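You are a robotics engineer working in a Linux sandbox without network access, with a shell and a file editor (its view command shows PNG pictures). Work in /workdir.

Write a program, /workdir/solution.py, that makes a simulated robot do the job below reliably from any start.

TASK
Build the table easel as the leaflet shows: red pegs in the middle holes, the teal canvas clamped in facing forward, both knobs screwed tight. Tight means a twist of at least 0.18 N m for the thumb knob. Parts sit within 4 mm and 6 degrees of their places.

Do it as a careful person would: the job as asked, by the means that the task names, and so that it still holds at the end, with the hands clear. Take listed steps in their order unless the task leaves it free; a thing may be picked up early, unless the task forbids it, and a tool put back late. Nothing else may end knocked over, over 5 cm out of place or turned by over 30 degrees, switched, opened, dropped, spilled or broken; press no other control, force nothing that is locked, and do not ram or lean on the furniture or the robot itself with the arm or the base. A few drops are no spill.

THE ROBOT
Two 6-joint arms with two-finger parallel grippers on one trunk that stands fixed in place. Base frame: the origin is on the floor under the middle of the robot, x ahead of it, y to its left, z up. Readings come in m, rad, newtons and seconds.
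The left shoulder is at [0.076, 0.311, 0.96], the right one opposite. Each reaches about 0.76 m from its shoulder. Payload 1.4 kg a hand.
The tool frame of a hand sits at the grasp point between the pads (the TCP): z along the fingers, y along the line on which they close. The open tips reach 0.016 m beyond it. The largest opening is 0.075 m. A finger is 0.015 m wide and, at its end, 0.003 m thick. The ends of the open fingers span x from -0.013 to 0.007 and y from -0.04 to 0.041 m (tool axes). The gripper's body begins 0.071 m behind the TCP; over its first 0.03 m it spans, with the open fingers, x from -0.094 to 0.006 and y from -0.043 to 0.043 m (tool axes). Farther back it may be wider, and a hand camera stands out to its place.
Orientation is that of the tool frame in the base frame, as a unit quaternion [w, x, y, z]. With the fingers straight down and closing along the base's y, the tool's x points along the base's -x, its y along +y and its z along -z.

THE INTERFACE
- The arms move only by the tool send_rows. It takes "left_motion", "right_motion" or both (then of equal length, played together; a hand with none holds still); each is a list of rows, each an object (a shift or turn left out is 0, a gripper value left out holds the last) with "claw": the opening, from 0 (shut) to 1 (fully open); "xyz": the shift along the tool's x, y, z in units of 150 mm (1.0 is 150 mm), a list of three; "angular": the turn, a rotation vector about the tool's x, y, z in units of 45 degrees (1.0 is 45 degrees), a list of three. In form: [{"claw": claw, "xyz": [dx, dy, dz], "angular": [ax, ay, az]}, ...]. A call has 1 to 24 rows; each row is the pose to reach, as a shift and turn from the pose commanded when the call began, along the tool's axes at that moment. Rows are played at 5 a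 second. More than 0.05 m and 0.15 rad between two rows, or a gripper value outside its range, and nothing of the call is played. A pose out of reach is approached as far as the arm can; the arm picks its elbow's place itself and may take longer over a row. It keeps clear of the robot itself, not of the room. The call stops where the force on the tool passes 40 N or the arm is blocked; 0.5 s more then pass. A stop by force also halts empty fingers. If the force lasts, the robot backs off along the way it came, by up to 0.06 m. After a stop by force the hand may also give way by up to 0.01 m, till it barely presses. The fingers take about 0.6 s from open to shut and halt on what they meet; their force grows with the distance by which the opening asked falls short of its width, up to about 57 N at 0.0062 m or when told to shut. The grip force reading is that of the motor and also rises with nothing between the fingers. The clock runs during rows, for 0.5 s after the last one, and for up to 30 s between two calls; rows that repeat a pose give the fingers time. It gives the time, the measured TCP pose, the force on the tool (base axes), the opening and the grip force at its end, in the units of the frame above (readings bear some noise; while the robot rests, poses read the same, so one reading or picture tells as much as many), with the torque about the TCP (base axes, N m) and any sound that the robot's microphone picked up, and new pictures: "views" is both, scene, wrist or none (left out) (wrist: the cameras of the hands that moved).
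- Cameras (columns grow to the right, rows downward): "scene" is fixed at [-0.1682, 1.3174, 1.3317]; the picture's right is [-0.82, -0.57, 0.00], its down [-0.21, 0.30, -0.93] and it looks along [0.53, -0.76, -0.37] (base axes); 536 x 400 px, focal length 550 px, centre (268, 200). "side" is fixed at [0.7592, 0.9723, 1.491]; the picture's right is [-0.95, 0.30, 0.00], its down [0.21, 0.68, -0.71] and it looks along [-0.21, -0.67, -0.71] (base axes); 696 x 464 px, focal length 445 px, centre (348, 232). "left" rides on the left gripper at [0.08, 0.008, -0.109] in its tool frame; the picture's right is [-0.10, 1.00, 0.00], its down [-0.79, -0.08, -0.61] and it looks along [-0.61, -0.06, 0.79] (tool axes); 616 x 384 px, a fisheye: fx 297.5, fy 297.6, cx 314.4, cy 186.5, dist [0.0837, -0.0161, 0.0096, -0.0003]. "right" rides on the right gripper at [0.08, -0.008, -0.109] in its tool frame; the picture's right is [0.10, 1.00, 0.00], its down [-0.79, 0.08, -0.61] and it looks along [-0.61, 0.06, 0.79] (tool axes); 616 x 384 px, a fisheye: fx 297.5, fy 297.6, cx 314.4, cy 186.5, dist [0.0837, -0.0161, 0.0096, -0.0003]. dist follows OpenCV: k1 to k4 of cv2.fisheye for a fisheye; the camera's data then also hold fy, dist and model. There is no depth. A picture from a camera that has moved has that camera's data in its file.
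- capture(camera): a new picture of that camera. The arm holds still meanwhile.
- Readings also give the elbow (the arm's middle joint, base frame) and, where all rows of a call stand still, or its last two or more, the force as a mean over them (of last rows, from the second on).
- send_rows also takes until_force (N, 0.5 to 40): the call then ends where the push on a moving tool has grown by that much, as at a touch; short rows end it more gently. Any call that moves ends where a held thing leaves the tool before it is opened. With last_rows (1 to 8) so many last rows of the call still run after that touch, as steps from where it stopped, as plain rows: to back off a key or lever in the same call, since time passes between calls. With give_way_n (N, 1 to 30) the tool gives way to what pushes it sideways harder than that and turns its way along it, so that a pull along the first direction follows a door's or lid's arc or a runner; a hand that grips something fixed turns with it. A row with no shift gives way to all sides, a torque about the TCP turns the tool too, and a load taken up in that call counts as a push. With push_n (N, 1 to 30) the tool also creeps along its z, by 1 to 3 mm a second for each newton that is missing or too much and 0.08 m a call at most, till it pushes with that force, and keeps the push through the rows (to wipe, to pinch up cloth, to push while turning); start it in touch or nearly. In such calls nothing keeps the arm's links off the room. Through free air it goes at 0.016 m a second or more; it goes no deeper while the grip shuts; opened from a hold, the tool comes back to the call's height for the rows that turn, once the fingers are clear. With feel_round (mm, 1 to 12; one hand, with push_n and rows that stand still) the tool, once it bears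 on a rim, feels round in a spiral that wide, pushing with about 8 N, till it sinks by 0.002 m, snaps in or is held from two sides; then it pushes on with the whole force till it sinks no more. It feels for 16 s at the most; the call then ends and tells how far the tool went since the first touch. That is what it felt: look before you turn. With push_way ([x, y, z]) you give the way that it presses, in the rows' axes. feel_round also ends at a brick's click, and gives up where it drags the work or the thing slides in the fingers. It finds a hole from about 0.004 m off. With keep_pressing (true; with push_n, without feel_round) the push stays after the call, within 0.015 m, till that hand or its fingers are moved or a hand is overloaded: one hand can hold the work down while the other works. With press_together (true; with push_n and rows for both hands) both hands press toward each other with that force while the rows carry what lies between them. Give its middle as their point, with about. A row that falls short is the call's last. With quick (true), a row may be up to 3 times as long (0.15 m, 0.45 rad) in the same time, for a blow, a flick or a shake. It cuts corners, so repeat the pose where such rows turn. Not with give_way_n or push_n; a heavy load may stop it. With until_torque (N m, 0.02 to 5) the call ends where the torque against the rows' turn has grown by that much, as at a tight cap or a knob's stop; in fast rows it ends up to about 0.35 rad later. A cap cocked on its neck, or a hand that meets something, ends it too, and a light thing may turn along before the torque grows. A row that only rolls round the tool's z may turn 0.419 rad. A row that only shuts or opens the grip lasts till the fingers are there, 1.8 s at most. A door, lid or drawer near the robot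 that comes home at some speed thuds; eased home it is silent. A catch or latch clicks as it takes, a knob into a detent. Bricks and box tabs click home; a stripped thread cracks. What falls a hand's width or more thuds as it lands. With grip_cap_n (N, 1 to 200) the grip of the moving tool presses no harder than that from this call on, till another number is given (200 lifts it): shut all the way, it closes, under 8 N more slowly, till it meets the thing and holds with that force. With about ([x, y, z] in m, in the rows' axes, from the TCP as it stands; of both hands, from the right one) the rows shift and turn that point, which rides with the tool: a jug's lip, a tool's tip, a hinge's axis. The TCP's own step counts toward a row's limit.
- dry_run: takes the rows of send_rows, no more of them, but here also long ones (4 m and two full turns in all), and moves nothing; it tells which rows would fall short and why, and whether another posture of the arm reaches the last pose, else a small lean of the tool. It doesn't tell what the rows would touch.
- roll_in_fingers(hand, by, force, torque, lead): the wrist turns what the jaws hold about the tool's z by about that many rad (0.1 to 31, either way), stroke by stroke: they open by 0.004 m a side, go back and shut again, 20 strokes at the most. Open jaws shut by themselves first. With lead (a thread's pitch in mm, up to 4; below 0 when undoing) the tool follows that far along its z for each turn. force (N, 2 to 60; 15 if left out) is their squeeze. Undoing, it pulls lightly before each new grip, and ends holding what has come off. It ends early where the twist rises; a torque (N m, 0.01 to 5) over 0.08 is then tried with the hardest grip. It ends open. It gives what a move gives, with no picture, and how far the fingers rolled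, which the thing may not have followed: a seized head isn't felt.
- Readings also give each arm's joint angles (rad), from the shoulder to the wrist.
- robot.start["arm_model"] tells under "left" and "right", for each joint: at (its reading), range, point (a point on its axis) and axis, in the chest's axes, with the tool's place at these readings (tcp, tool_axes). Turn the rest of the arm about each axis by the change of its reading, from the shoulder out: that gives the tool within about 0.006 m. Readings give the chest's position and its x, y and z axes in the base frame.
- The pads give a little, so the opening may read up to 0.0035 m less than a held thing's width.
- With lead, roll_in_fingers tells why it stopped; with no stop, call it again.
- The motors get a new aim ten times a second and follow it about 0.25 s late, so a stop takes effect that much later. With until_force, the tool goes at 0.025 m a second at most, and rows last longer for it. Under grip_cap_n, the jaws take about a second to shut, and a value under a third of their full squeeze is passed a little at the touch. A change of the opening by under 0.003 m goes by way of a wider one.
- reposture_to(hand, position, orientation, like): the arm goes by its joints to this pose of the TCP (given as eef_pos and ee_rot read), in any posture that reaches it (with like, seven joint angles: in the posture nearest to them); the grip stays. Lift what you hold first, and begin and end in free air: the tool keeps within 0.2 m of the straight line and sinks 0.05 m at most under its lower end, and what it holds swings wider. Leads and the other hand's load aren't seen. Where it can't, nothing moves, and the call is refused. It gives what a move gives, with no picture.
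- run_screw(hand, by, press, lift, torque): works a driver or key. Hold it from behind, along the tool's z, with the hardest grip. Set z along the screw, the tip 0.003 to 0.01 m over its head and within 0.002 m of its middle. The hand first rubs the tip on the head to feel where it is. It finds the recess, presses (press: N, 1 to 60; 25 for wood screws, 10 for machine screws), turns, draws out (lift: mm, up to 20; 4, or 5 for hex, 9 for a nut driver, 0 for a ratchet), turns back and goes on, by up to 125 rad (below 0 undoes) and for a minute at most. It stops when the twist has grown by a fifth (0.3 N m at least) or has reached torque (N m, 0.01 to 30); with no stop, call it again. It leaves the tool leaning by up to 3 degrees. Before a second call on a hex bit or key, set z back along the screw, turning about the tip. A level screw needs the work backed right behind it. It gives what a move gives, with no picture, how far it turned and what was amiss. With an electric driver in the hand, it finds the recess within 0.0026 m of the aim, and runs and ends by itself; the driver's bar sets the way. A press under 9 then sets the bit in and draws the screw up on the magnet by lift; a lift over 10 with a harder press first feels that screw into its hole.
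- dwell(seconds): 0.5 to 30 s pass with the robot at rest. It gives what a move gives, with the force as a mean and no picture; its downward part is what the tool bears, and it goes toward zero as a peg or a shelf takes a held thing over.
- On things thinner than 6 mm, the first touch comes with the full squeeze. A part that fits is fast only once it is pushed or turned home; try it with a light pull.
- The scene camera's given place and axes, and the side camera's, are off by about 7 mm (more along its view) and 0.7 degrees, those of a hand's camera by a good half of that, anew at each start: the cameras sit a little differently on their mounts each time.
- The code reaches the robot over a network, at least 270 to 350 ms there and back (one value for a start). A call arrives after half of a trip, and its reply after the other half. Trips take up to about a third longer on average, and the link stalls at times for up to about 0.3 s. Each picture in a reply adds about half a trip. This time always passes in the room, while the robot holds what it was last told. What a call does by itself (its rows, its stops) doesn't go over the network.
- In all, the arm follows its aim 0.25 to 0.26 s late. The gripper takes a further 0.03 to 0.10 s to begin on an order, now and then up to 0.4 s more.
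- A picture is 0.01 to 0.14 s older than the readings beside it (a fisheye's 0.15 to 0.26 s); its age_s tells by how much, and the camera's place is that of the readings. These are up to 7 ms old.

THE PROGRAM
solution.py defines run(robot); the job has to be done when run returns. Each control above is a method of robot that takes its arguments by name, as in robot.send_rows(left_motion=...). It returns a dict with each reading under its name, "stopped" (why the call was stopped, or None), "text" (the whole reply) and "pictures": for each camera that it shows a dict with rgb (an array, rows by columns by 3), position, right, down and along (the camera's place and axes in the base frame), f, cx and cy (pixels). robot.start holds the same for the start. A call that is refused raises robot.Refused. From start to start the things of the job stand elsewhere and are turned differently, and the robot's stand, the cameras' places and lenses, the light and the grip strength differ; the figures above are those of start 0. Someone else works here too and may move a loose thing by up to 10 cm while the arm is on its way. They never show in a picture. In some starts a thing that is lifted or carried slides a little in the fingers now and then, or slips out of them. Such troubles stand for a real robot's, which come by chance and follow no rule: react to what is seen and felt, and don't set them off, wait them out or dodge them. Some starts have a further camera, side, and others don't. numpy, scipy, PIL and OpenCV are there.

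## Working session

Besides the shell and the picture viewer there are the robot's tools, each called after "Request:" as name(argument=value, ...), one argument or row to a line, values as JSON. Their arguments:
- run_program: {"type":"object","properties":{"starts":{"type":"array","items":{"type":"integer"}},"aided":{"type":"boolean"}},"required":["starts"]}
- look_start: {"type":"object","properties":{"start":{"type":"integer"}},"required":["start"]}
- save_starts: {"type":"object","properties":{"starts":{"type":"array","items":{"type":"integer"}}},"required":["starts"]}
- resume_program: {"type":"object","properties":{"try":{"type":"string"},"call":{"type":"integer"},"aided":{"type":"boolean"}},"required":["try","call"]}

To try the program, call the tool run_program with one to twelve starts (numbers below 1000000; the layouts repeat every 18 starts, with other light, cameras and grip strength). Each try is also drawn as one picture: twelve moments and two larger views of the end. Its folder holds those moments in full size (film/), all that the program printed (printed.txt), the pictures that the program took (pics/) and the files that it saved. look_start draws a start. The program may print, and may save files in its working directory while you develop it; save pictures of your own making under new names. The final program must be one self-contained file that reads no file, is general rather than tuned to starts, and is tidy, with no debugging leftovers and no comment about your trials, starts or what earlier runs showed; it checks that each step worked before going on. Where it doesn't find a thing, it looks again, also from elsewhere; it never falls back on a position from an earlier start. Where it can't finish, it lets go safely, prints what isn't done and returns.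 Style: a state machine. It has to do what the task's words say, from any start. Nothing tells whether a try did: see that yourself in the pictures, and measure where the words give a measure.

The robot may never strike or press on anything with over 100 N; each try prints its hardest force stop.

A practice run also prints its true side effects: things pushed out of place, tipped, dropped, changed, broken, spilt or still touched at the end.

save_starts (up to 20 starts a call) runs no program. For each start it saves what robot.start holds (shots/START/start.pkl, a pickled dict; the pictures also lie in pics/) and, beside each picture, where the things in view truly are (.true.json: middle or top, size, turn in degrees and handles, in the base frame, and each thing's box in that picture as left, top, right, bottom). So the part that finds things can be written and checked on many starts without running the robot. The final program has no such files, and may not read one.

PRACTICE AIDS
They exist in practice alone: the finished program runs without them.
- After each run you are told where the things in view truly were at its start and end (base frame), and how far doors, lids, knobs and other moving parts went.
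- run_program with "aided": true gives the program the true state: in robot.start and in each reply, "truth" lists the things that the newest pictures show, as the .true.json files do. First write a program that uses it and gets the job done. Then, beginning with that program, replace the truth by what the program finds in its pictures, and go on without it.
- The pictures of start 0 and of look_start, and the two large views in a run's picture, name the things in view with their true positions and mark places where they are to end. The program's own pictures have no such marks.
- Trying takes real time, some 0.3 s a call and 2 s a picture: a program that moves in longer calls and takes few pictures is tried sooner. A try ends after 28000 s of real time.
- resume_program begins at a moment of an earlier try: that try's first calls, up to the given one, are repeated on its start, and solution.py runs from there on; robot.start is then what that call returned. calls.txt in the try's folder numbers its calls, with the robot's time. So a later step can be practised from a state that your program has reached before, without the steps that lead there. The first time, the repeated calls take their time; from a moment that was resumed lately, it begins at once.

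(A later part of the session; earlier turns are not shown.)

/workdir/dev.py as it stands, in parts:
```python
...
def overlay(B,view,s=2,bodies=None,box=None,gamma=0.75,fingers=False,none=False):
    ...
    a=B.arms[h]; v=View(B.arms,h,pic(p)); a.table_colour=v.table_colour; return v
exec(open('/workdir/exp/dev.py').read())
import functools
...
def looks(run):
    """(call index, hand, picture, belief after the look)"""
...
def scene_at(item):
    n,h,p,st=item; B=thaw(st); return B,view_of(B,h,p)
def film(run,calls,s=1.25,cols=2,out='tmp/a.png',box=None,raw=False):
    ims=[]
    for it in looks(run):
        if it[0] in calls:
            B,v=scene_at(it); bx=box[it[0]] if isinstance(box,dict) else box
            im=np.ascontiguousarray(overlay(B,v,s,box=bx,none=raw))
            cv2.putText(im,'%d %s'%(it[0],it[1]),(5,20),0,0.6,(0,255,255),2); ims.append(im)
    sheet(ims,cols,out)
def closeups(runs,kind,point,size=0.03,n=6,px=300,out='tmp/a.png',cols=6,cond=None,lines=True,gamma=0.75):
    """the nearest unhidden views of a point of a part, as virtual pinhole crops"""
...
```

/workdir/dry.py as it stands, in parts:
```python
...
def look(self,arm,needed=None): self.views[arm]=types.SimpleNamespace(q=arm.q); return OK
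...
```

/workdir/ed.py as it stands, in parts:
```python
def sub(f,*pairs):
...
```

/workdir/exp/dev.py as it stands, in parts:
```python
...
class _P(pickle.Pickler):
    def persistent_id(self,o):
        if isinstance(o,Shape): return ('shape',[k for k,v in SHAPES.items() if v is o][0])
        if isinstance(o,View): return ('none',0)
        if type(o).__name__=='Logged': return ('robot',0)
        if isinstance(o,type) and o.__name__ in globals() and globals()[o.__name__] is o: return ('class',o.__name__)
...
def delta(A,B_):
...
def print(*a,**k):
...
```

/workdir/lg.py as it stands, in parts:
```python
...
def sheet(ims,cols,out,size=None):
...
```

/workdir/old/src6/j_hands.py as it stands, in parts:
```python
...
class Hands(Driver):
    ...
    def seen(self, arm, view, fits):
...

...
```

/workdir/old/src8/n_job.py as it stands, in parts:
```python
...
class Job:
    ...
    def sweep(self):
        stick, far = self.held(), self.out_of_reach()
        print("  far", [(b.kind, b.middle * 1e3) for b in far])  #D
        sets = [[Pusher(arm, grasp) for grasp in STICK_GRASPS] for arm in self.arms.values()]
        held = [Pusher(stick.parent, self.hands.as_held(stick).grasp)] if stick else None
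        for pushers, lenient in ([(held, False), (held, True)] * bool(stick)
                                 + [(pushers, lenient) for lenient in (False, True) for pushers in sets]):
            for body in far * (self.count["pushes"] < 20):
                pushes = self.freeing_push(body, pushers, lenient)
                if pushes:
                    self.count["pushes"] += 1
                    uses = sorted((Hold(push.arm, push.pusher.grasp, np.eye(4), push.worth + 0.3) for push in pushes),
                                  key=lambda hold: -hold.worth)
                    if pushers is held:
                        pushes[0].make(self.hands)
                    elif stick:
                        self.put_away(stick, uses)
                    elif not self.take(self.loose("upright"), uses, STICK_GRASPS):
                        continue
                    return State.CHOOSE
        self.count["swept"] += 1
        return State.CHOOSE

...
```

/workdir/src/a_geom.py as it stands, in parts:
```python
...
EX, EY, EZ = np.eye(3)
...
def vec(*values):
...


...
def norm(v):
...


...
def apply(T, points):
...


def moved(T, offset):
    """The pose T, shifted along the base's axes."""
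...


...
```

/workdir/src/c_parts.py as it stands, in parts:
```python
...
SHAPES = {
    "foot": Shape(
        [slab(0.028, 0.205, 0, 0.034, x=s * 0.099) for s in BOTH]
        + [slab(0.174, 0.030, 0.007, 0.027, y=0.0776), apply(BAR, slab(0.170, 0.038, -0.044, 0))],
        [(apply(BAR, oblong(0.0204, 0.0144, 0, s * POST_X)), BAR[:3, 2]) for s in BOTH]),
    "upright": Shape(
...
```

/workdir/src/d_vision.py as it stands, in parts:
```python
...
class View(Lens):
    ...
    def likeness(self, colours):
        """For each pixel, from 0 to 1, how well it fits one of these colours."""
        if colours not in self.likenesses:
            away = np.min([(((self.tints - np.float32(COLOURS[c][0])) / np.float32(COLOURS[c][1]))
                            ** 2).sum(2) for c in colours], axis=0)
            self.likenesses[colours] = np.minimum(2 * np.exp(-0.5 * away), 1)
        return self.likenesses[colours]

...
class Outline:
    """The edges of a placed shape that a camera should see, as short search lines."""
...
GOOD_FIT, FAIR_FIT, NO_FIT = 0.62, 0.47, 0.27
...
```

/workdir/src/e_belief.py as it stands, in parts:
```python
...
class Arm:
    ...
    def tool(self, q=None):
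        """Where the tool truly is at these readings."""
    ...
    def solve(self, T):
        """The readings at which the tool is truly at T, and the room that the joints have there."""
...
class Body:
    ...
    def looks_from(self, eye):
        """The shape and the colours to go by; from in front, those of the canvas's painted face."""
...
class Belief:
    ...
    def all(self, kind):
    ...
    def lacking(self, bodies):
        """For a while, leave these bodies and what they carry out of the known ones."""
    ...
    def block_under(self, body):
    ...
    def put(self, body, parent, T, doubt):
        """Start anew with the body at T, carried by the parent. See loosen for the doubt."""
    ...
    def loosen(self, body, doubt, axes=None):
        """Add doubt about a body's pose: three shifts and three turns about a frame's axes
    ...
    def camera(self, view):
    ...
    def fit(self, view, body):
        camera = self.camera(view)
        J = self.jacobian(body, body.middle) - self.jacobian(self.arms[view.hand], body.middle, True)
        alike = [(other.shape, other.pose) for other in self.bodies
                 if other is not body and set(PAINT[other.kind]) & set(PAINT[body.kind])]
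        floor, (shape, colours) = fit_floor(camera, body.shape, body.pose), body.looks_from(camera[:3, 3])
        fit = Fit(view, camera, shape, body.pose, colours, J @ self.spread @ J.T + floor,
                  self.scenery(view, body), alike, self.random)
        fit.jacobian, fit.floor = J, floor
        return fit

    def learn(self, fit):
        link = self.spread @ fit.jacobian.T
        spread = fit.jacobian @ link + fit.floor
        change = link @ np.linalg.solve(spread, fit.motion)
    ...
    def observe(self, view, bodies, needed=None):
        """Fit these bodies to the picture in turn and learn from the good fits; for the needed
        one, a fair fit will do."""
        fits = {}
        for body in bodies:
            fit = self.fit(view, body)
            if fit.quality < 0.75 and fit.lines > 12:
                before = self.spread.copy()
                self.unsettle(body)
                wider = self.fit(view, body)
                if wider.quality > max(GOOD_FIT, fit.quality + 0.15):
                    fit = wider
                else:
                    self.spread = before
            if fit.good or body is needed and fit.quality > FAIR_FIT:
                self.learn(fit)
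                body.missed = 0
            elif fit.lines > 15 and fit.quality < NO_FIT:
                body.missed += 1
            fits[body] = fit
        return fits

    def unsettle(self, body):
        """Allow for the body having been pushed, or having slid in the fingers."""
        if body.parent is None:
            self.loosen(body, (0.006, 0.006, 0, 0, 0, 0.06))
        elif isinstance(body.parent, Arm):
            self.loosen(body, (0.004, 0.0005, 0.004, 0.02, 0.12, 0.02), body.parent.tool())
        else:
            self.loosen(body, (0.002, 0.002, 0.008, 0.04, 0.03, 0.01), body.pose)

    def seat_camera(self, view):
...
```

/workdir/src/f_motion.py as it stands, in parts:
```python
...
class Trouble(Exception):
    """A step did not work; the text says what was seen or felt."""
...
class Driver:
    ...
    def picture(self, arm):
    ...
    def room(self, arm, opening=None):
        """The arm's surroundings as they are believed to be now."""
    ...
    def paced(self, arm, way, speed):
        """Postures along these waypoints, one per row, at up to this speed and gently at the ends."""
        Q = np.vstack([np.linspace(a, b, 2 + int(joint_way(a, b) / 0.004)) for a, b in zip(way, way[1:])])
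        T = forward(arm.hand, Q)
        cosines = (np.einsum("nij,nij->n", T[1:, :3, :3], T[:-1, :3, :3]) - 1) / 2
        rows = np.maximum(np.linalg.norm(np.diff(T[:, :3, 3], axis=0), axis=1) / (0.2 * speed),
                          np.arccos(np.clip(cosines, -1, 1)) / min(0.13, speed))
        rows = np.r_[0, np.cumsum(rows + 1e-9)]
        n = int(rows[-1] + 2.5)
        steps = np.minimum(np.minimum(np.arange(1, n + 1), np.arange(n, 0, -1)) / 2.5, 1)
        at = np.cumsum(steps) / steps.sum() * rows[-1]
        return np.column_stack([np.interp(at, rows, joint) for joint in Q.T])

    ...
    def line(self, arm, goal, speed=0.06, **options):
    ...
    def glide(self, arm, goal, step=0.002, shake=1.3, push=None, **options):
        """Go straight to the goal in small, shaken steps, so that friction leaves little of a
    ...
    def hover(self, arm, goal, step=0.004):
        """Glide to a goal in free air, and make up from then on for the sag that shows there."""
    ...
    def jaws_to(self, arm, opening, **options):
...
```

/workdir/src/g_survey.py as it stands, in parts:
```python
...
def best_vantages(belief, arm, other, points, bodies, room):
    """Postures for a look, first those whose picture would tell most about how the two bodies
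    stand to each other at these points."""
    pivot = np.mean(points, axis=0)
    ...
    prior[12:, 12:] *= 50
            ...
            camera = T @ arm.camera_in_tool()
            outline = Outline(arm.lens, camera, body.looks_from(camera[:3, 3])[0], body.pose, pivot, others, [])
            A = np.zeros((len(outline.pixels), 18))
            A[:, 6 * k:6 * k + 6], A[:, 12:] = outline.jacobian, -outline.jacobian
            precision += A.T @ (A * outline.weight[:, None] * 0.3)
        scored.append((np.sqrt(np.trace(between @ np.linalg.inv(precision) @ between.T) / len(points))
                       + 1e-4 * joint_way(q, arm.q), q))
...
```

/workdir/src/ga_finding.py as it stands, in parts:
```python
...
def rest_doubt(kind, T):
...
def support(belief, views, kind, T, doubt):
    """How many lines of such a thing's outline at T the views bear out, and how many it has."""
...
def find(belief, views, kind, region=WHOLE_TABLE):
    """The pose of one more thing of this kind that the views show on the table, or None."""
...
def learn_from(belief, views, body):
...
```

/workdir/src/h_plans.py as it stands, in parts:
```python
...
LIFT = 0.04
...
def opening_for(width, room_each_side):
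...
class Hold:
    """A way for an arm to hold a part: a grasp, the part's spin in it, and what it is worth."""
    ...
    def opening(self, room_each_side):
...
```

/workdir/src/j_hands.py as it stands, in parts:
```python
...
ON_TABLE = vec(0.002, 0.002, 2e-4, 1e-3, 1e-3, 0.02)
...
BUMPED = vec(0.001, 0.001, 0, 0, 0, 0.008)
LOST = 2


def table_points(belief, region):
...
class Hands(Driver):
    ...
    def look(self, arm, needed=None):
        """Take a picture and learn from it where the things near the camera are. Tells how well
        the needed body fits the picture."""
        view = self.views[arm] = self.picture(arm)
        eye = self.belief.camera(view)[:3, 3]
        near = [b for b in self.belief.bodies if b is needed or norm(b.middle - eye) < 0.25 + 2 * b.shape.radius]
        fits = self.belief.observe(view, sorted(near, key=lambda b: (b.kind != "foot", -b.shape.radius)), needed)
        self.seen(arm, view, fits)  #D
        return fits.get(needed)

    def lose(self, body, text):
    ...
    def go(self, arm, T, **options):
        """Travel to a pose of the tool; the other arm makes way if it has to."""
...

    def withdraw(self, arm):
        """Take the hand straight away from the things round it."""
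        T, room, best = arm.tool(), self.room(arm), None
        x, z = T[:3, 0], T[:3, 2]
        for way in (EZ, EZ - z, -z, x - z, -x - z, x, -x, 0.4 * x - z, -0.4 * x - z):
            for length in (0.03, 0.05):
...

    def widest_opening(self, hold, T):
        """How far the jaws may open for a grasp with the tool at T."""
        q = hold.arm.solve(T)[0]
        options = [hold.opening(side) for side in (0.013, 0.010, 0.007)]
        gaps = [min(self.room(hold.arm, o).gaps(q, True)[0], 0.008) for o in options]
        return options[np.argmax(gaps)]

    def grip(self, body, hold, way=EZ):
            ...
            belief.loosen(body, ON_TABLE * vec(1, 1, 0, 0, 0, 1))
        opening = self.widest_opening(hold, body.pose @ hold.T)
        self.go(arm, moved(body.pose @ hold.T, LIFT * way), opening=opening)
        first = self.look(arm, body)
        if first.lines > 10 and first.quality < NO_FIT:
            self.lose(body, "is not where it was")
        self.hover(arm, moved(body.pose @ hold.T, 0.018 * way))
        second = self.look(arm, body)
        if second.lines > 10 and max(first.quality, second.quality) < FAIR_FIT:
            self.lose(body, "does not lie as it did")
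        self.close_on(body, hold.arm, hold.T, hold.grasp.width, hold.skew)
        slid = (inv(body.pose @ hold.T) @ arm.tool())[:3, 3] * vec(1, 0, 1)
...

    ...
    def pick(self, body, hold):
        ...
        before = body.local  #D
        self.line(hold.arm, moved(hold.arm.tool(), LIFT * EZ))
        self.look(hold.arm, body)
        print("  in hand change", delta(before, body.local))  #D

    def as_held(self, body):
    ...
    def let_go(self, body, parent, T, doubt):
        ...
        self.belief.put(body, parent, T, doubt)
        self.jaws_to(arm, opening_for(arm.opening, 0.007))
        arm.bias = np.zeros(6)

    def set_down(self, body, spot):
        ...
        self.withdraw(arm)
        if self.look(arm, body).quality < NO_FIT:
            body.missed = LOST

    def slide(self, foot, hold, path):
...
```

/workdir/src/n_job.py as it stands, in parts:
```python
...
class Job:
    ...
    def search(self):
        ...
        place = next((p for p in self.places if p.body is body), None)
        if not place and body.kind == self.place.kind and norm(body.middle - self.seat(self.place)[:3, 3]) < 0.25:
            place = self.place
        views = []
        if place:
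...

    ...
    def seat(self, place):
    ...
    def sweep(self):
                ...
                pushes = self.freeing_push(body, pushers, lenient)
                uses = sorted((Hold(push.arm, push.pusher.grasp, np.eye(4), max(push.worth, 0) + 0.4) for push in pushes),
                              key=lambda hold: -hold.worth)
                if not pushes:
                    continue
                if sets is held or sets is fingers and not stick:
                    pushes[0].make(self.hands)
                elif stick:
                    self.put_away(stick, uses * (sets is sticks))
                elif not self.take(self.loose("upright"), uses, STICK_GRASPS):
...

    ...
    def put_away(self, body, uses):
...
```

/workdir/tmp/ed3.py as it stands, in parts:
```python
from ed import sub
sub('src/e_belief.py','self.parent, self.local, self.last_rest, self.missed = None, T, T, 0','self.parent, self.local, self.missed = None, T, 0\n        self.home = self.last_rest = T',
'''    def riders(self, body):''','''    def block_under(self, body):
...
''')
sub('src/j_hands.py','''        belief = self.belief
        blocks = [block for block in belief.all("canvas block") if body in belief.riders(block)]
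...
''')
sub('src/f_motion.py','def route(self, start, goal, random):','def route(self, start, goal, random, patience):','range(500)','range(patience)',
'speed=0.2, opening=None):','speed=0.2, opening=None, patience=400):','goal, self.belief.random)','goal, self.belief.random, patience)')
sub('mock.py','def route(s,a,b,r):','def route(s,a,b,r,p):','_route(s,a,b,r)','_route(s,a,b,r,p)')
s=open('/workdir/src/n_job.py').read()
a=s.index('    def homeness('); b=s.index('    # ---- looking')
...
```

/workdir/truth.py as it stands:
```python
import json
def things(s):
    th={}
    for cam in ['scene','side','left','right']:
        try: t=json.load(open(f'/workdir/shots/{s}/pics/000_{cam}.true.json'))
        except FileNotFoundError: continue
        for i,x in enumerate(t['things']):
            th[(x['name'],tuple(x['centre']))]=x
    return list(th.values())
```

```bash
cd /workdir; export OMP_NUM_THREADS=1 OPENBLAS_NUM_THREADS=1; sed -n 560,590p runs/021_start117/log.txt | cut -c1-170; cat > t1.py <<'E'
from dev import *
np.set_printoptions(precision=1,suppress=True,linewidth=200)
ims=[]
for run,calls in (('117',(524,530,548,549)),('115',(451,453))):
  for it in looks('runs/021_start'+run):
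    if it[0] in calls:
        B,v=scene_at(it); b=B.all('canvas')[0]
        before=b.pose; B.unsettle(b); B.loosen(b,(0,0,0,0,0,0.05)); f=B.fit(v,b); B.learn(f)
        print(run,it[0],'%.2f/%d'%(f.quality,f.lines),delta(before,b.pose))
        im=np.ascontiguousarray(overlay(B,v,0.85,bodies=[b])); cv2.putText(im,'%s %d %s'%(run,it[0],it[1]),(5,20),0,0.6,(0,255,255),2); ims.append(im)
sheet(ims,3,'tmp/a.png')
E
python3 t1.py
```

```text
  take canvas 0.95 left 13 skew 16 
  look l 522 can 0.62/64 cla 0.53/43 rai 0.59/50
  look l 524 can 1.00/18 can 0.35/87 cla 0.39/106 rai 0.60/44
  grip miss [  -1.3    0.2   -1.3   -0.0    0.1    0.0]
  opening 15.6
  look l 530 can 0.25/11 can 0.30/84 cla 0.35/61 rai 0.57/51
  in hand change [   0.0    0.0    0.0    0.0    0.0    0.0]
== FIT canvas 5 call 530 t 1372 cpu 319
  look l 533 lea 0.70/76 upr 0.78/85 can 0.36/54
  look r 536 foo 0.85/50 led 0.69/70 upr 0.54/35 upr 0.52/34 can 0.72/105
  look l 538 lea 0.70/78 upr 0.86/55 can 0.33/46
  look r 539 foo 0.84/51 led 0.75/54 upr 0.55/42 upr 0.69/38 can 0.63/86
lined [   2.9   -1.3    9.9   -0.5   -0.5    0.2] bias [  -2.4    0.0    0.8    5.3    3.1    0.9]
  look l 541 lea 0.71/76 upr 0.86/54 can 0.32/46
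  look r 542 foo 0.85/50 led 0.76/54 upr 0.57/41 upr 0.62/39 can 0.62/84
lined [   1.2   -1.3    8.9   -0.2   -0.3    0.1] bias [  -1.1   -0.3    1.9    6.9    1.0    0.8]
  look l 544 lea 0.67/79 upr 0.77/54 can 0.28/45
  look r 545 foo 0.84/50 led 0.77/53 upr 0.61/42 upr 0.74/41 can 0.62/82
lined [  -2.0   -1.3    3.5    0.4    0.4   -0.4] bias [  -0.3   -1.0    1.9    5.2    1.7    1.0]
 in [  -0.8   -0.4    3.7   -0.0    0.1    0.0]
 adv 1.0 [   1.8   -0.3    3.0   -0.0   -0.4   -0.1]
  look l 548 lea 0.69/82 upr 0.87/46 can 0.33/44
  look r 549 foo 0.85/51 led 0.75/54 upr 0.64/46 upr 0.70/45 can 0.62/82
seen [   1.7   -1.3    3.6    0.6   -0.6   -0.6] [([0.565, 0.233, 0.905], 6.0, 11)]
  entered canvas 0 [   0.0   -0.0]
 adv -1.4 [   2.1   -2.0    2.5   -0.4   -0.7   -0.1]
 adv -2.5 [   3.0   -2.9    2.6   -0.6   -0.6    0.0]
 adv -2.4 [  -0.2   -2.6    3.1   -0.3   -0.6   -0.2]
  look l 553 lea 0.66/82 upr 0.80/55 can 0.33/48
  look r 554 foo 0.82/51 led 0.74/53 upr 0.62/45 upr 0.73/46 can 0.64/78
seen [  -0.5   -3.5    4.2    0.6   -1.0   -1.5] [([0.563, 0.231, 0.906], 7.0, 12)]
117 524 0.84/59 [-0.8 -2.4  0.  -0.   0.  -0.5]
117 530 0.45/84 [18.6 -9.7 12.8  0.5 -5.6 -8. ]
117 548 0.55/52 [11.  -0.4  8.5 -0.2 -6.5 -1.9]
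117 549 0.77/119 [ 0.1 -2.7  0.1  0.  -1.5 -2.3]
115 451 0.74/43 [ 3.4  4.1 -0.  -0.   0.   5.7]
115 453 0.77/46 [ 4.9  2.8 -0.  -0.   0.   5.4]
```

View /workdir/tmp/a.png

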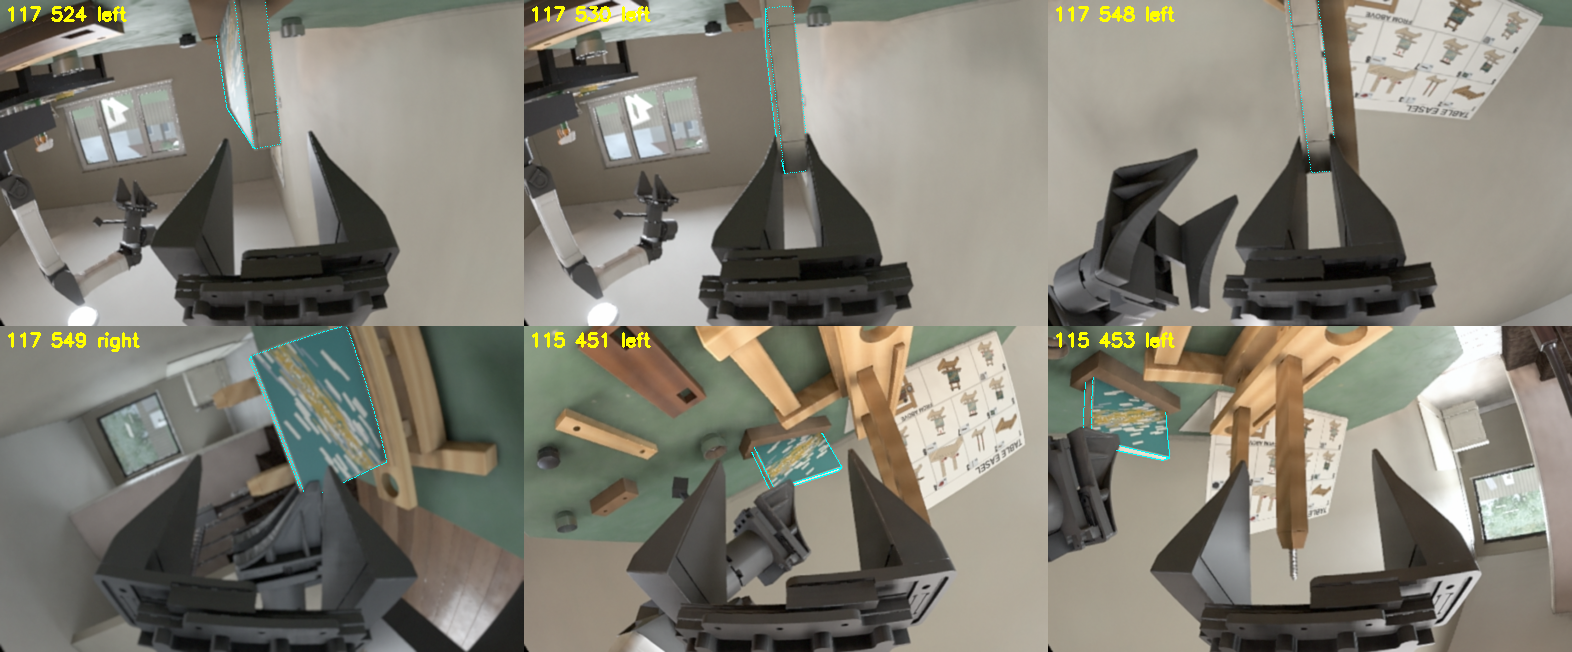

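```bash
cd /workdir; export OMP_NUM_THREADS=1 OPENBLAS_NUM_THREADS=1; cat > t1.py <<'E'
from dev import *
closeups(['runs/021_start115','runs/021_start110'],'clamp',vec(0,0,0.008),size=0.19,n=8,px=390,cols=4,cond=lambda b,d: isinstance(b.parent,Body))
E
python3 t1.py; grep -h "  look" runs/021_start115/log.txt | awk '$3>640 && $3<720' | cut -c1-150 | tail -32
```

```text
  look r 641 foo 0.84/136 lea 0.58/9 led 0.69/54 upr 0.93/57 upr 0.81/64 can 0.49/30 cla 0.92/64
  look l 649 foo 0.95/20 lea 1.00/65 upr 0.49/46 upr 0.44/35 cla 0.72/109
  look r 650 foo 0.84/135 lea 0.63/8 led 0.65/50 upr 0.84/44 upr 0.66/64 can 0.66/34 cla 0.72/76
  look l 655 foo 0.93/29 lea 1.00/65 upr 0.57/64 upr 0.95/34 can 0.40/57 cla 0.75/77
  look r 656 foo 0.85/133 lea 0.58/9 led 0.67/51 upr 0.91/41 upr 0.69/68 can 0.36/24 cla 0.52/50
  look l 659 foo 0.95/30 lea 1.00/65 upr 0.59/65 upr 0.87/34 can 0.05/39 cla 0.75/89
  look r 660 foo 0.85/135 lea 0.59/9 led 0.68/52 upr 0.91/39 upr 0.73/68 can 0.33/26 cla 0.63/47
  look l 665 foo 0.82/38 lea 0.69/88 led 0.74/35 can 0.70/29 rai 1.00/103 peg 0.92/68 cup 0.98/5 kno 0.79/40
  look l 667 foo 0.85/30 lea 0.66/82 led 0.77/35 can 0.59/24 rai 0.96/123 peg 0.99/51 kno 0.76/45
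  look l 671 foo 0.86/37 lea 0.69/85 led 0.79/35 can 0.71/43 rai 0.94/91 peg 0.92/70 cup 0.90/16 kno 0.75/41
  look l 674 foo 0.15/11 lea 1.00/47 upr 0.81/18 can 0.63/19 cla 0.00/25 rai 0.92/68
  look r 677 foo 0.71/107 led 0.66/20 upr 0.14/49 upr 0.51/47 can 0.07/17 cla 0.54/65 rai 0.64/60
  look l 679 foo 1.00/10 lea 1.00/44 upr 0.55/5 can 0.00/36 cla 0.85/25 rai 0.90/65
  look r 680 foo 0.78/101 led 0.78/20 upr 0.76/21 upr 0.63/35 can 0.07/10 cla 0.61/63 rai 0.58/50
  look l 682 foo 1.00/11 lea 1.00/44 upr 0.56/10 can 0.00/32 cla 0.84/26 rai 0.92/67
  look r 683 foo 0.75/102 led 0.79/21 upr 0.75/31 upr 0.64/35 can 0.05/9 cla 0.66/61 rai 0.61/55
  look l 688 foo 0.90/14 lea 1.00/46 upr 0.88/5 can 0.00/36 cla 0.87/37 rai 0.91/60
  look r 689 foo 0.78/102 led 0.76/22 upr 0.83/15 upr 0.87/21 cla 0.65/60 rai 0.50/46
  look l 695 foo 0.91/14 lea 1.00/46 upr 0.75/11 upr 0.12/6 can 0.00/37 cla 0.89/44 rai 0.90/46
  look r 696 foo 0.79/103 led 0.74/24 upr 0.63/14 upr 0.64/22 cla 0.67/57 rai 0.47/30
  look l 699 foo 0.89/14 lea 1.00/46 upr 0.76/11 upr 0.07/6 can 0.00/36 cla 0.88/44 rai 0.89/65
  look r 700 foo 0.69/103 led 0.68/23 upr 0.60/19 upr 0.63/22 cla 0.67/57 rai 0.43/39
  look l 703 foo 0.87/114 lea 0.75/40 led 0.88/85 upr 0.72/54 upr 0.84/42 can 0.70/14 cla 0.57/39 rai 0.96/54
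  look l 705 foo 0.90/78 lea 0.83/18 led 0.93/104 upr 0.68/22 upr 0.72/57 can 0.65/44 cla 0.38/79 rai 0.96/50
  look l 709 foo 0.87/124 lea 0.93/35 led 0.97/97 upr 0.81/43 cla 0.48/30 rai 0.97/40
  look l 711 foo 0.94/71 lea 0.96/94 led 0.90/51 upr 0.67/16 can 0.54/15 cla 0.60/12 rai 0.95/36
  look r 715 foo 0.73/126 lea 0.82/74 led 0.83/76 upr 0.73/7 can 0.89/75 can 0.33/29 cla 0.28/5
  look l 719 foo 0.82/135 led 0.90/42 upr 0.87/24 can 0.40/24 kno 0.88/40
```

View /workdir/tmp/a.png

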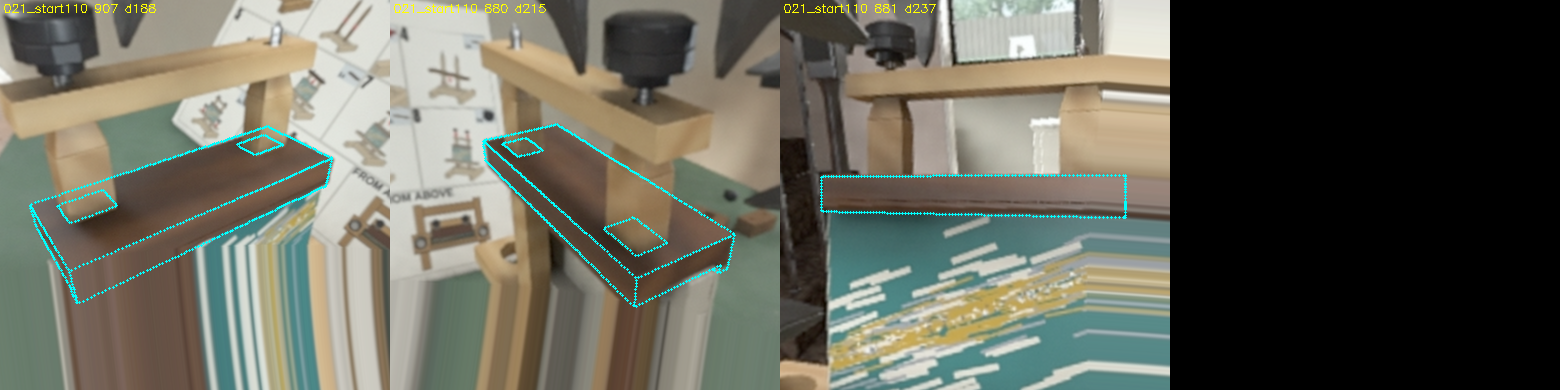

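```bash
cd /workdir; cp -r src old/src10; cat > t1.py <<'E'
from ed import sub
sub('exp/dev.py',"""        if isinstance(o,Shape): return ('shape',[k for k,v in SHAPES.items() if v is o][0])
""","""        if isinstance(o,Shape): return next((('shape',k) for k,v in SHAPES.items() if v is o),None)
""")
# memory
sub('src/d_vision.py',"""            self.likenesses[colours] = np.minimum(2 * np.exp(-0.5 * away), 1)
""","""            self.likenesses = {colours: np.minimum(2 * np.exp(-0.5 * away), 1)}
""")
# pace
sub('src/f_motion.py',"""        rows = np.maximum(np.linalg.norm(np.diff(T[:, :3, 3], axis=0), axis=1) / (0.2 * speed),
                          np.arccos(np.clip(cosines, -1, 1)) / min(0.13, speed))
""","""        rows = np.max([np.linalg.norm(np.diff(T[:, :3, 3], axis=0), axis=1) / (0.2 * speed),
                       np.arccos(np.clip(cosines, -1, 1)) / min(0.13, speed),
                       np.abs(np.diff(Q[:, 2])) / np.clip(0.15 * Q[1:, 2], 0.04, 0.2)], axis=0)
""")
# belief
sub('src/e_belief.py',"""        fit.jacobian, fit.floor = J, floor
        return fit

    def learn""","""        fit.jacobian, fit.floor = J, floor
        if "linen" in colours and fit.quality < 0.75:  # bare linen is as pale as the walls
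            fit.quality = fit.evidence = fit.lines = 0.0
        return fit

    def learn""",
"""            elif fit.lines > 15 and fit.quality < NO_FIT:
""","""            elif fit.lines > 15 and fit.quality < NO_FIT and (body is needed or body.parent is None):
""",
"""            self.loosen(body, (0.002, 0.002, 0.008, 0.04, 0.03, 0.01), body.pose)
""","""            self.loosen(body, (0.002, 0.002, 0.008, 0.04, 0.03, 0.01), body.pose)
""")
sub('src/g_survey.py',"""            outline = Outline(arm.lens, camera, body.looks_from(camera[:3, 3])[0], body.pose, pivot, others, [])
""","""            shape, colours = body.looks_from(camera[:3, 3])
            outline = Outline(arm.lens, camera, shape, body.pose, pivot, others, [])
""","""            precision += A.T @ (A * outline.weight[:, None] * 0.3)
""","""            precision += A.T @ (A * outline.weight[:, None] * (0.003 if "linen" in colours else 0.3))
""")
sub('src/j_hands.py',"""        view = self.views[arm] = self.picture(arm)
        eye = self.belief.camera(view)[:3, 3]
        near = [b for b in self.belief.bodies if b is needed or norm(b.middle - eye) < 0.25 + 2 * b.shape.radius]
        fits = self.belief.observe(view, sorted(near, key=lambda b: (b.kind != "foot", -b.shape.radius)), needed)
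        self.seen(arm, view, fits)  #D
        return fits.get(needed)
""","""        for _ in range(2):
            view = self.views[arm] = self.picture(arm)
            eye = self.belief.camera(view)[:3, 3]
            near = [b for b in self.belief.bodies if b is needed or norm(b.middle - eye) < 0.25 + 2 * b.shape.radius]
            fits = self.belief.observe(view, sorted(near, key=lambda b: (b.kind != "foot", -b.shape.radius)), needed)
            self.seen(arm, view, fits)  #D
            telling = [fit.quality for fit in fits.values() if fit.lines > 15]
            if len(telling) < 2 or np.median(telling) > NO_FIT:
                break
        return fits.get(needed)
""",
'''        """Take a picture and learn from it where the things near the camera are. Tells how well
        the needed body fits the picture."""''','''        """Take a picture, or two if nothing fits the first, and learn where the things near the
        camera are. Tells how well the needed body fits."""''',
"""    def withdraw(self, arm):
""","""    def withdraw(self, arm, up=EZ):
""","""        for way in (EZ, EZ - z, -z,""","""        for way in (up, up - z, -z,""",
'''    def widest_opening(self, hold, T):
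        """How far the jaws may open for a grasp with the tool at T."""
        q = hold.arm.solve(T)[0]
        options = [hold.opening(side) for side in (0.013, 0.010, 0.007)]
        gaps = [min(self.room(hold.arm, o).gaps(q, True)[0], 0.008) for o in options]
        return options[np.argmax(gaps)]
''','''    def widest_opening(self, arm, q, width):
        """How far the jaws may open round something this wide, in this posture."""
        options = [opening_for(width, side) for side in (0.013, 0.010, 0.007)]
        gaps = [min(self.room(arm, o).gaps(q, True)[0], 0.008) for o in options]
        return options[np.argmax(np.round(gaps, 3))]

    def has_moved(self, body, view):
        """Whether the view shows a lying body plainly better somewhere else nearby; if so, it is put there."""
        belief, (x, y, _), reach = self.belief, body.middle, 0.11 + body.shape.radius
        with belief.lacking([body]):
            T = find(belief, [view], body.kind, (x - reach, x + reach, y - reach, y + reach))
            if T is None or norm(apply(T, body.shape.middle) - body.middle) < 0.008:
                return False
            there, here = (support(belief, [view], body.kind, at, rest_doubt(body.kind, at)) for at in (T, body.pose))
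        print("  moved?", body.kind, there, here, T[:3, 3] * 1e3)  #D
        if there[0] / (there[1] + 3) < max(here[0] / (here[1] + 3) + 0.12, GOOD_FIT):
            return False
        belief.put(body, None, T, rest_doubt(body.kind, T))
        learn_from(belief, [view], body)
        body.missed = 0
        return True

    def confirm(self, arm, body, least):
        """Look whether a body still lies where it did."""
        block = self.belief.block_under(body) if body.kind == "canvas" else None
        fit = self.look(arm, block or body)
        if fit.lines > 10 and fit.quality < 0.75 and body.parent is None and body.kind in LIGHT:
            if self.has_moved(body, self.views[arm]):
                raise Trouble(f"the {body.kind} has been moved")
        if fit.lines > 10 and fit.quality < least:
            self.lose(block or body, "is not where it was")
        return fit.quality
''',
"""        opening = self.widest_opening(hold, body.pose @ hold.T)
        self.go(arm, moved(body.pose @ hold.T, LIFT * way), opening=opening)
        first = self.look(arm, body)
        if first.lines > 10 and first.quality < NO_FIT:
            self.lose(body, "is not where it was")
        self.hover(arm, moved(body.pose @ hold.T, 0.018 * way))
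        second = self.look(arm, body)
        if second.lines > 10 and max(first.quality, second.quality) < FAIR_FIT:
            self.lose(body, "does not lie as it did")
""","""        opening = self.widest_opening(arm, arm.solve(body.pose @ hold.T)[0], hold.opening(0))
        self.go(arm, moved(body.pose @ hold.T, LIFT * way), opening=opening)
        quality = self.confirm(arm, body, NO_FIT)
        self.hover(arm, moved(body.pose @ hold.T, 0.018 * way))
        self.confirm(arm, body, FAIR_FIT if quality < FAIR_FIT else 0.0)
""",
"""        self.line(hold.arm, moved(hold.arm.tool(), LIFT * EZ))
        self.look(hold.arm, body)
        print("  in hand change", delta(before, body.local))  #D
""","""        start = hold.arm.tool()
        self.line(hold.arm, moved(start, LIFT * EZ))
        fit = self.look(hold.arm, body)
        print("  in hand change", delta(before, body.local))  #D
        if fit.lines > 25 and fit.quality < NO_FIT + 0.1:
            self.glide(hold.arm, start, 0.004)
            self.let_go(body, None, body.last_rest, ON_TABLE)
            self.withdraw(hold.arm)
            self.lose(body, "does not sit in the fingers as it should")
""",
"""        self.jaws_to(arm, opening_for(arm.opening, 0.007))
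        arm.bias""","""        self.jaws_to(arm, self.widest_opening(arm, arm.q, arm.opening))
        arm.bias""",
"""        if self.look(arm, body).quality < NO_FIT:
            body.missed = LOST
""","""        fit = self.look(arm, body)
        if fit.lines > 10 and fit.quality < NO_FIT:
            body.missed = LOST
""",
"""LOST = 2
""","""LOST = 2
LIGHT = ("upright", "peg", "ledge", "clamp", "rail", "knob", "cup")
""")
sub('src/n_job.py',"""                uses = sorted((Hold(push.arm, push.pusher.grasp, np.eye(4), max(push.worth, 0) + 0.4) for push in pushes),
                              key=lambda hold: -hold.worth)
                if not pushes:
                    continue
""","""                uses = [Hold(push.arm, push.pusher.grasp, np.eye(4), max(push.worth, 0) + 0.4)
                        for push in sorted(pushes, key=lambda push: -push.worth) if push.pusher.grasp]
                if not pushes:
                    continue
""","""self.put_away(stick, uses * (sets is sticks))""","""self.put_away(stick, uses)""",
"""        if not place and body.kind == self.place.kind and norm(body.middle - self.seat(self.place)[:3, 3]) < 0.25:
            place = self.place
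""","""        near = norm(body.middle - self.seat(self.place)[:3, 3]) < 0.25
        if not place and not self.place.body and body.kind == self.place.kind and near:
            place = self.place
""")
E
python3 t1.py; grep -n "widest_opening\|withdraw(" src/*.py; grep -n -B14 "fingers stop" runs/021_start108/log.txt | cut -c1-180; cat dry.py; cat mock.py
```

```text
src/j_hands.py:115:    def withdraw(self, arm, up=EZ):
src/j_hands.py:131:    def widest_opening(self, arm, q, width):
src/j_hands.py:169:        opening = self.widest_opening(arm, arm.solve(body.pose @ hold.T)[0], hold.opening(0))
src/j_hands.py:213:            self.withdraw(hold.arm)
src/j_hands.py:224:        self.jaws_to(arm, self.widest_opening(arm, arm.q, arm.opening))
src/j_hands.py:239:        self.withdraw(arm)
src/j_hands.py:258:        self.withdraw(arm)
src/k_fitting.py:225:        self.hands.withdraw(self.arm)
src/k_fitting.py:240:        self.hands.withdraw(self.arm)
src/l_screwing.py:79:        self.hands.withdraw(self.arm)
src/n_job.py:472:                hands.withdraw(arm)
195-== CHOOSE upright 1 call 180 t 446 cpu 104
196-== CHECK upright 1 call 180 t 446 cpu 104
197-  misplacement upright [  -0.1    0.8   -0.0] 0.8
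198-  misplacement upright [  -0.1    0.8   -0.0] 0.8
199-== CHOOSE upright 1 call 180 t 446 cpu 104
200-== SWEEP peg 2 call 180 t 446 cpu 104
201-  far []
202-== CHOOSE peg 2 call 180 t 446 cpu 105
203-== FETCH peg 2 call 180 t 446 cpu 105
204-  fetch peg 0.82 False
205-  take peg 1.00 right 7 skew 0 
206-  look r 183 peg 0.96/26 peg 0.95/35 kno 0.81/34
207-  look r 185 peg 0.96/16 peg 0.96/34 kno 0.71/35
208-  grip miss [   2.1    2.3   -5.2   -0.6   -0.0    0.2]
209:Trouble while trying to pick up the next part: the fingers stop 6 mm from their place on the peg
# dry run of the whole job on true layouts, with a kinematic robot and perfect sight
exec(open('/workdir/sv.py').read().replace('exec(open("/workdir/dev.py").read())',open('/workdir/mock.py').read()))
exec(open('/workdir/exp/job.py').read())
import sys,types
Mock.mock=1
class OK: quality=1.0; lines=50
def look(self,arm,needed=None): self.views[arm]=types.SimpleNamespace(q=arm.q); return OK
Hands.look=look
_close=Hands.close_on
def close_on(self,body,arm,tool,width,skew=0.0):
    self.robot.width=lambda h:width-0.001; _close(self,body,arm,tool,width,skew); self.robot.width=lambda h:0.0
Hands.close_on=close_on
_tk=Screwing.turn_knob
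def turn_knob(self,depth,speed):
    a,_=_tk(self,depth,speed); return (0.1,True) if depth<0.0002 and self.body.parent is self.foot else (a,False)
Screwing.turn_knob=turn_knob
_adv=Screwing.advance
Screwing.advance=lambda self,goal,*a:_adv(self,max(goal,0.004),*a)
def dry(s,until=None):
    global STOP
    st=pickle.load(open('/workdir/shots/0/start.pkl','rb')); R=Mock(st); R.width=lambda h:0.0; J=Job(R); B=J.belief; layout(s,B)
    J.count['surveyed']=1
    Job.survey=lambda s:State.CHOOSE
    for a in J.arms.values(): J.hands.park(a)
    def STOP(j,st):
        if st in (State.FETCH,State.TIDY) and not j.count['saved',j.place,st]:
            j.count['saved',j.place,st]=1; r=j.robot; j.robot=j.hands.robot=None
            open('/workdir/tmp/job%d_%s%d.pkl'%(s,st.name[0],j.places.index(j.place)),'wb').write(freeze((j,r.T,r.open))); j.robot=j.hands.robot=r
        return until(j,st) if until else j.count['troubles',j.place]>4 or j.count['steps',j.place]>45
    try: J.run()
    except SystemExit: pass
    return J
def back(name):
    global STOP
    st=pickle.load(open('/workdir/shots/0/start.pkl','rb')); R=Mock(st); R.width=lambda h:0.0
    J,R.T,R.open=thaw(open('/workdir/tmp/job%s.pkl'%name,'rb').read()); J.robot=J.hands.robot=R; return J
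def go_on(J,until,state=None):
    global STOP
    STOP=until; Job.survey=lambda s:state or State.CHOOSE
    try: J.run()
    except SystemExit: pass
np.set_printoptions(precision=1,suppress=True,linewidth=200,formatter={'float':lambda x:'%6.1f'%x})
def hs(H,n=6): return [(h.arm.hand[0],next((i for G in GRASPS.values() for i,g in enumerate(G) if g is h.grasp),-1),round(float(h.worth),2),round(float(h.gap)*1e3,1),round(np.degrees(h.skew))) for h in H[:n]]
if __name__=='__main__':
    np.set_printoptions(precision=1,suppress=True,linewidth=200,formatter={'float':lambda x:'%6.1f'%x})
    for s in map(int,sys.argv[1:]):
        _p=print; f=open('/workdir/tmp/dry%d.txt'%s,'w'); import builtins
        print=lambda *a,**k: builtins.print(*a,file=f,flush=True)
        t=_time.process_time(); J=dry(s); print=_p
        L=open('/workdir/tmp/dry%d.txt'%s).read().splitlines()
        cnt=lambda w:sum(l.startswith(w) for l in L)
        print(s,'cpu %.0f robot %.0f'%(_time.process_time()-t,J.robot.t),'push',cnt('  push '),'slide',cnt('  slide'),'clear',cnt('  clear'),'take',cnt('  take'),'troubles',cnt('Trouble'),L[-1],flush=True)
# a kinematic stand-in for the robot: catches crashes of the code, shows planning failures
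exec(open("/workdir/dev.py").read())
import time as _time
class Mock:
    class Refused(Exception): pass
    def __init__(s,start):
        s.start=start; s.calls=0; s.T={h:tool_reading(start,h) for h in HANDS}; s.open={h:0.0749 for h in HANDS}; s.t=0; s.last={}; s.texts=['','']; s.width=lambda h:0.02
    def reply(s):
        r={'stopped':None,'text':'','time_s':s.t,'truth':[]}
        for h in HANDS:
            q=Rotation.from_matrix(s.T[h][:3,:3]).as_quat(); r.update({h+'_eef_pos':s.T[h][:3,3],h+'_ee_rot':[q[3],*q[:3]],h+'_opening':s.open[h],h+'_contact_force':[0,0,0],h+'_wrist_torque':[0,0,0]})
        s.last=r; s.calls+=1; return r
    def send_rows(s,**kw):
        h=[k for k in kw if 'motion' in k][0][:-7]; rows=kw[h+'_motion']; last=np.eye(4); assert 0<len(rows)<=24
        for row in rows:
            T=pose(rotation(np.array(row['angular'])*np.pi/4),np.array(row['xyz'])*0.15); d,a=apart(last,T); assert d<0.05 and a<0.15,(d,a); last=T
        s.T[h]=s.T[h]@last; s.t+=0.2*len(rows)+0.9
        if 'claw' in row: s.open[h]=row['claw']*0.0749 if row['claw']>0 else s.width(h)
        return s.reply()
    def reposture_to(s,hand,position,orientation): return s.reply()
    def roll_in_fingers(s,**k): return s.reply()
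    def capture(s,camera): s.t+=0.4; return s.reply()
    def note(s,*a): pass
DROOP=np.zeros(6); WEIGHT={}
_route=Room.route
def route(s,a,b,r,p):
    t=_time.process_time(); w=_route(s,a,b,r,p); t=_time.process_time()-t
    if t>1.0 or w is None: print('   route',w and len(w),'%.1f s'%t,s.gaps([a,b])*1e3)
    return w
Room.route=route
```

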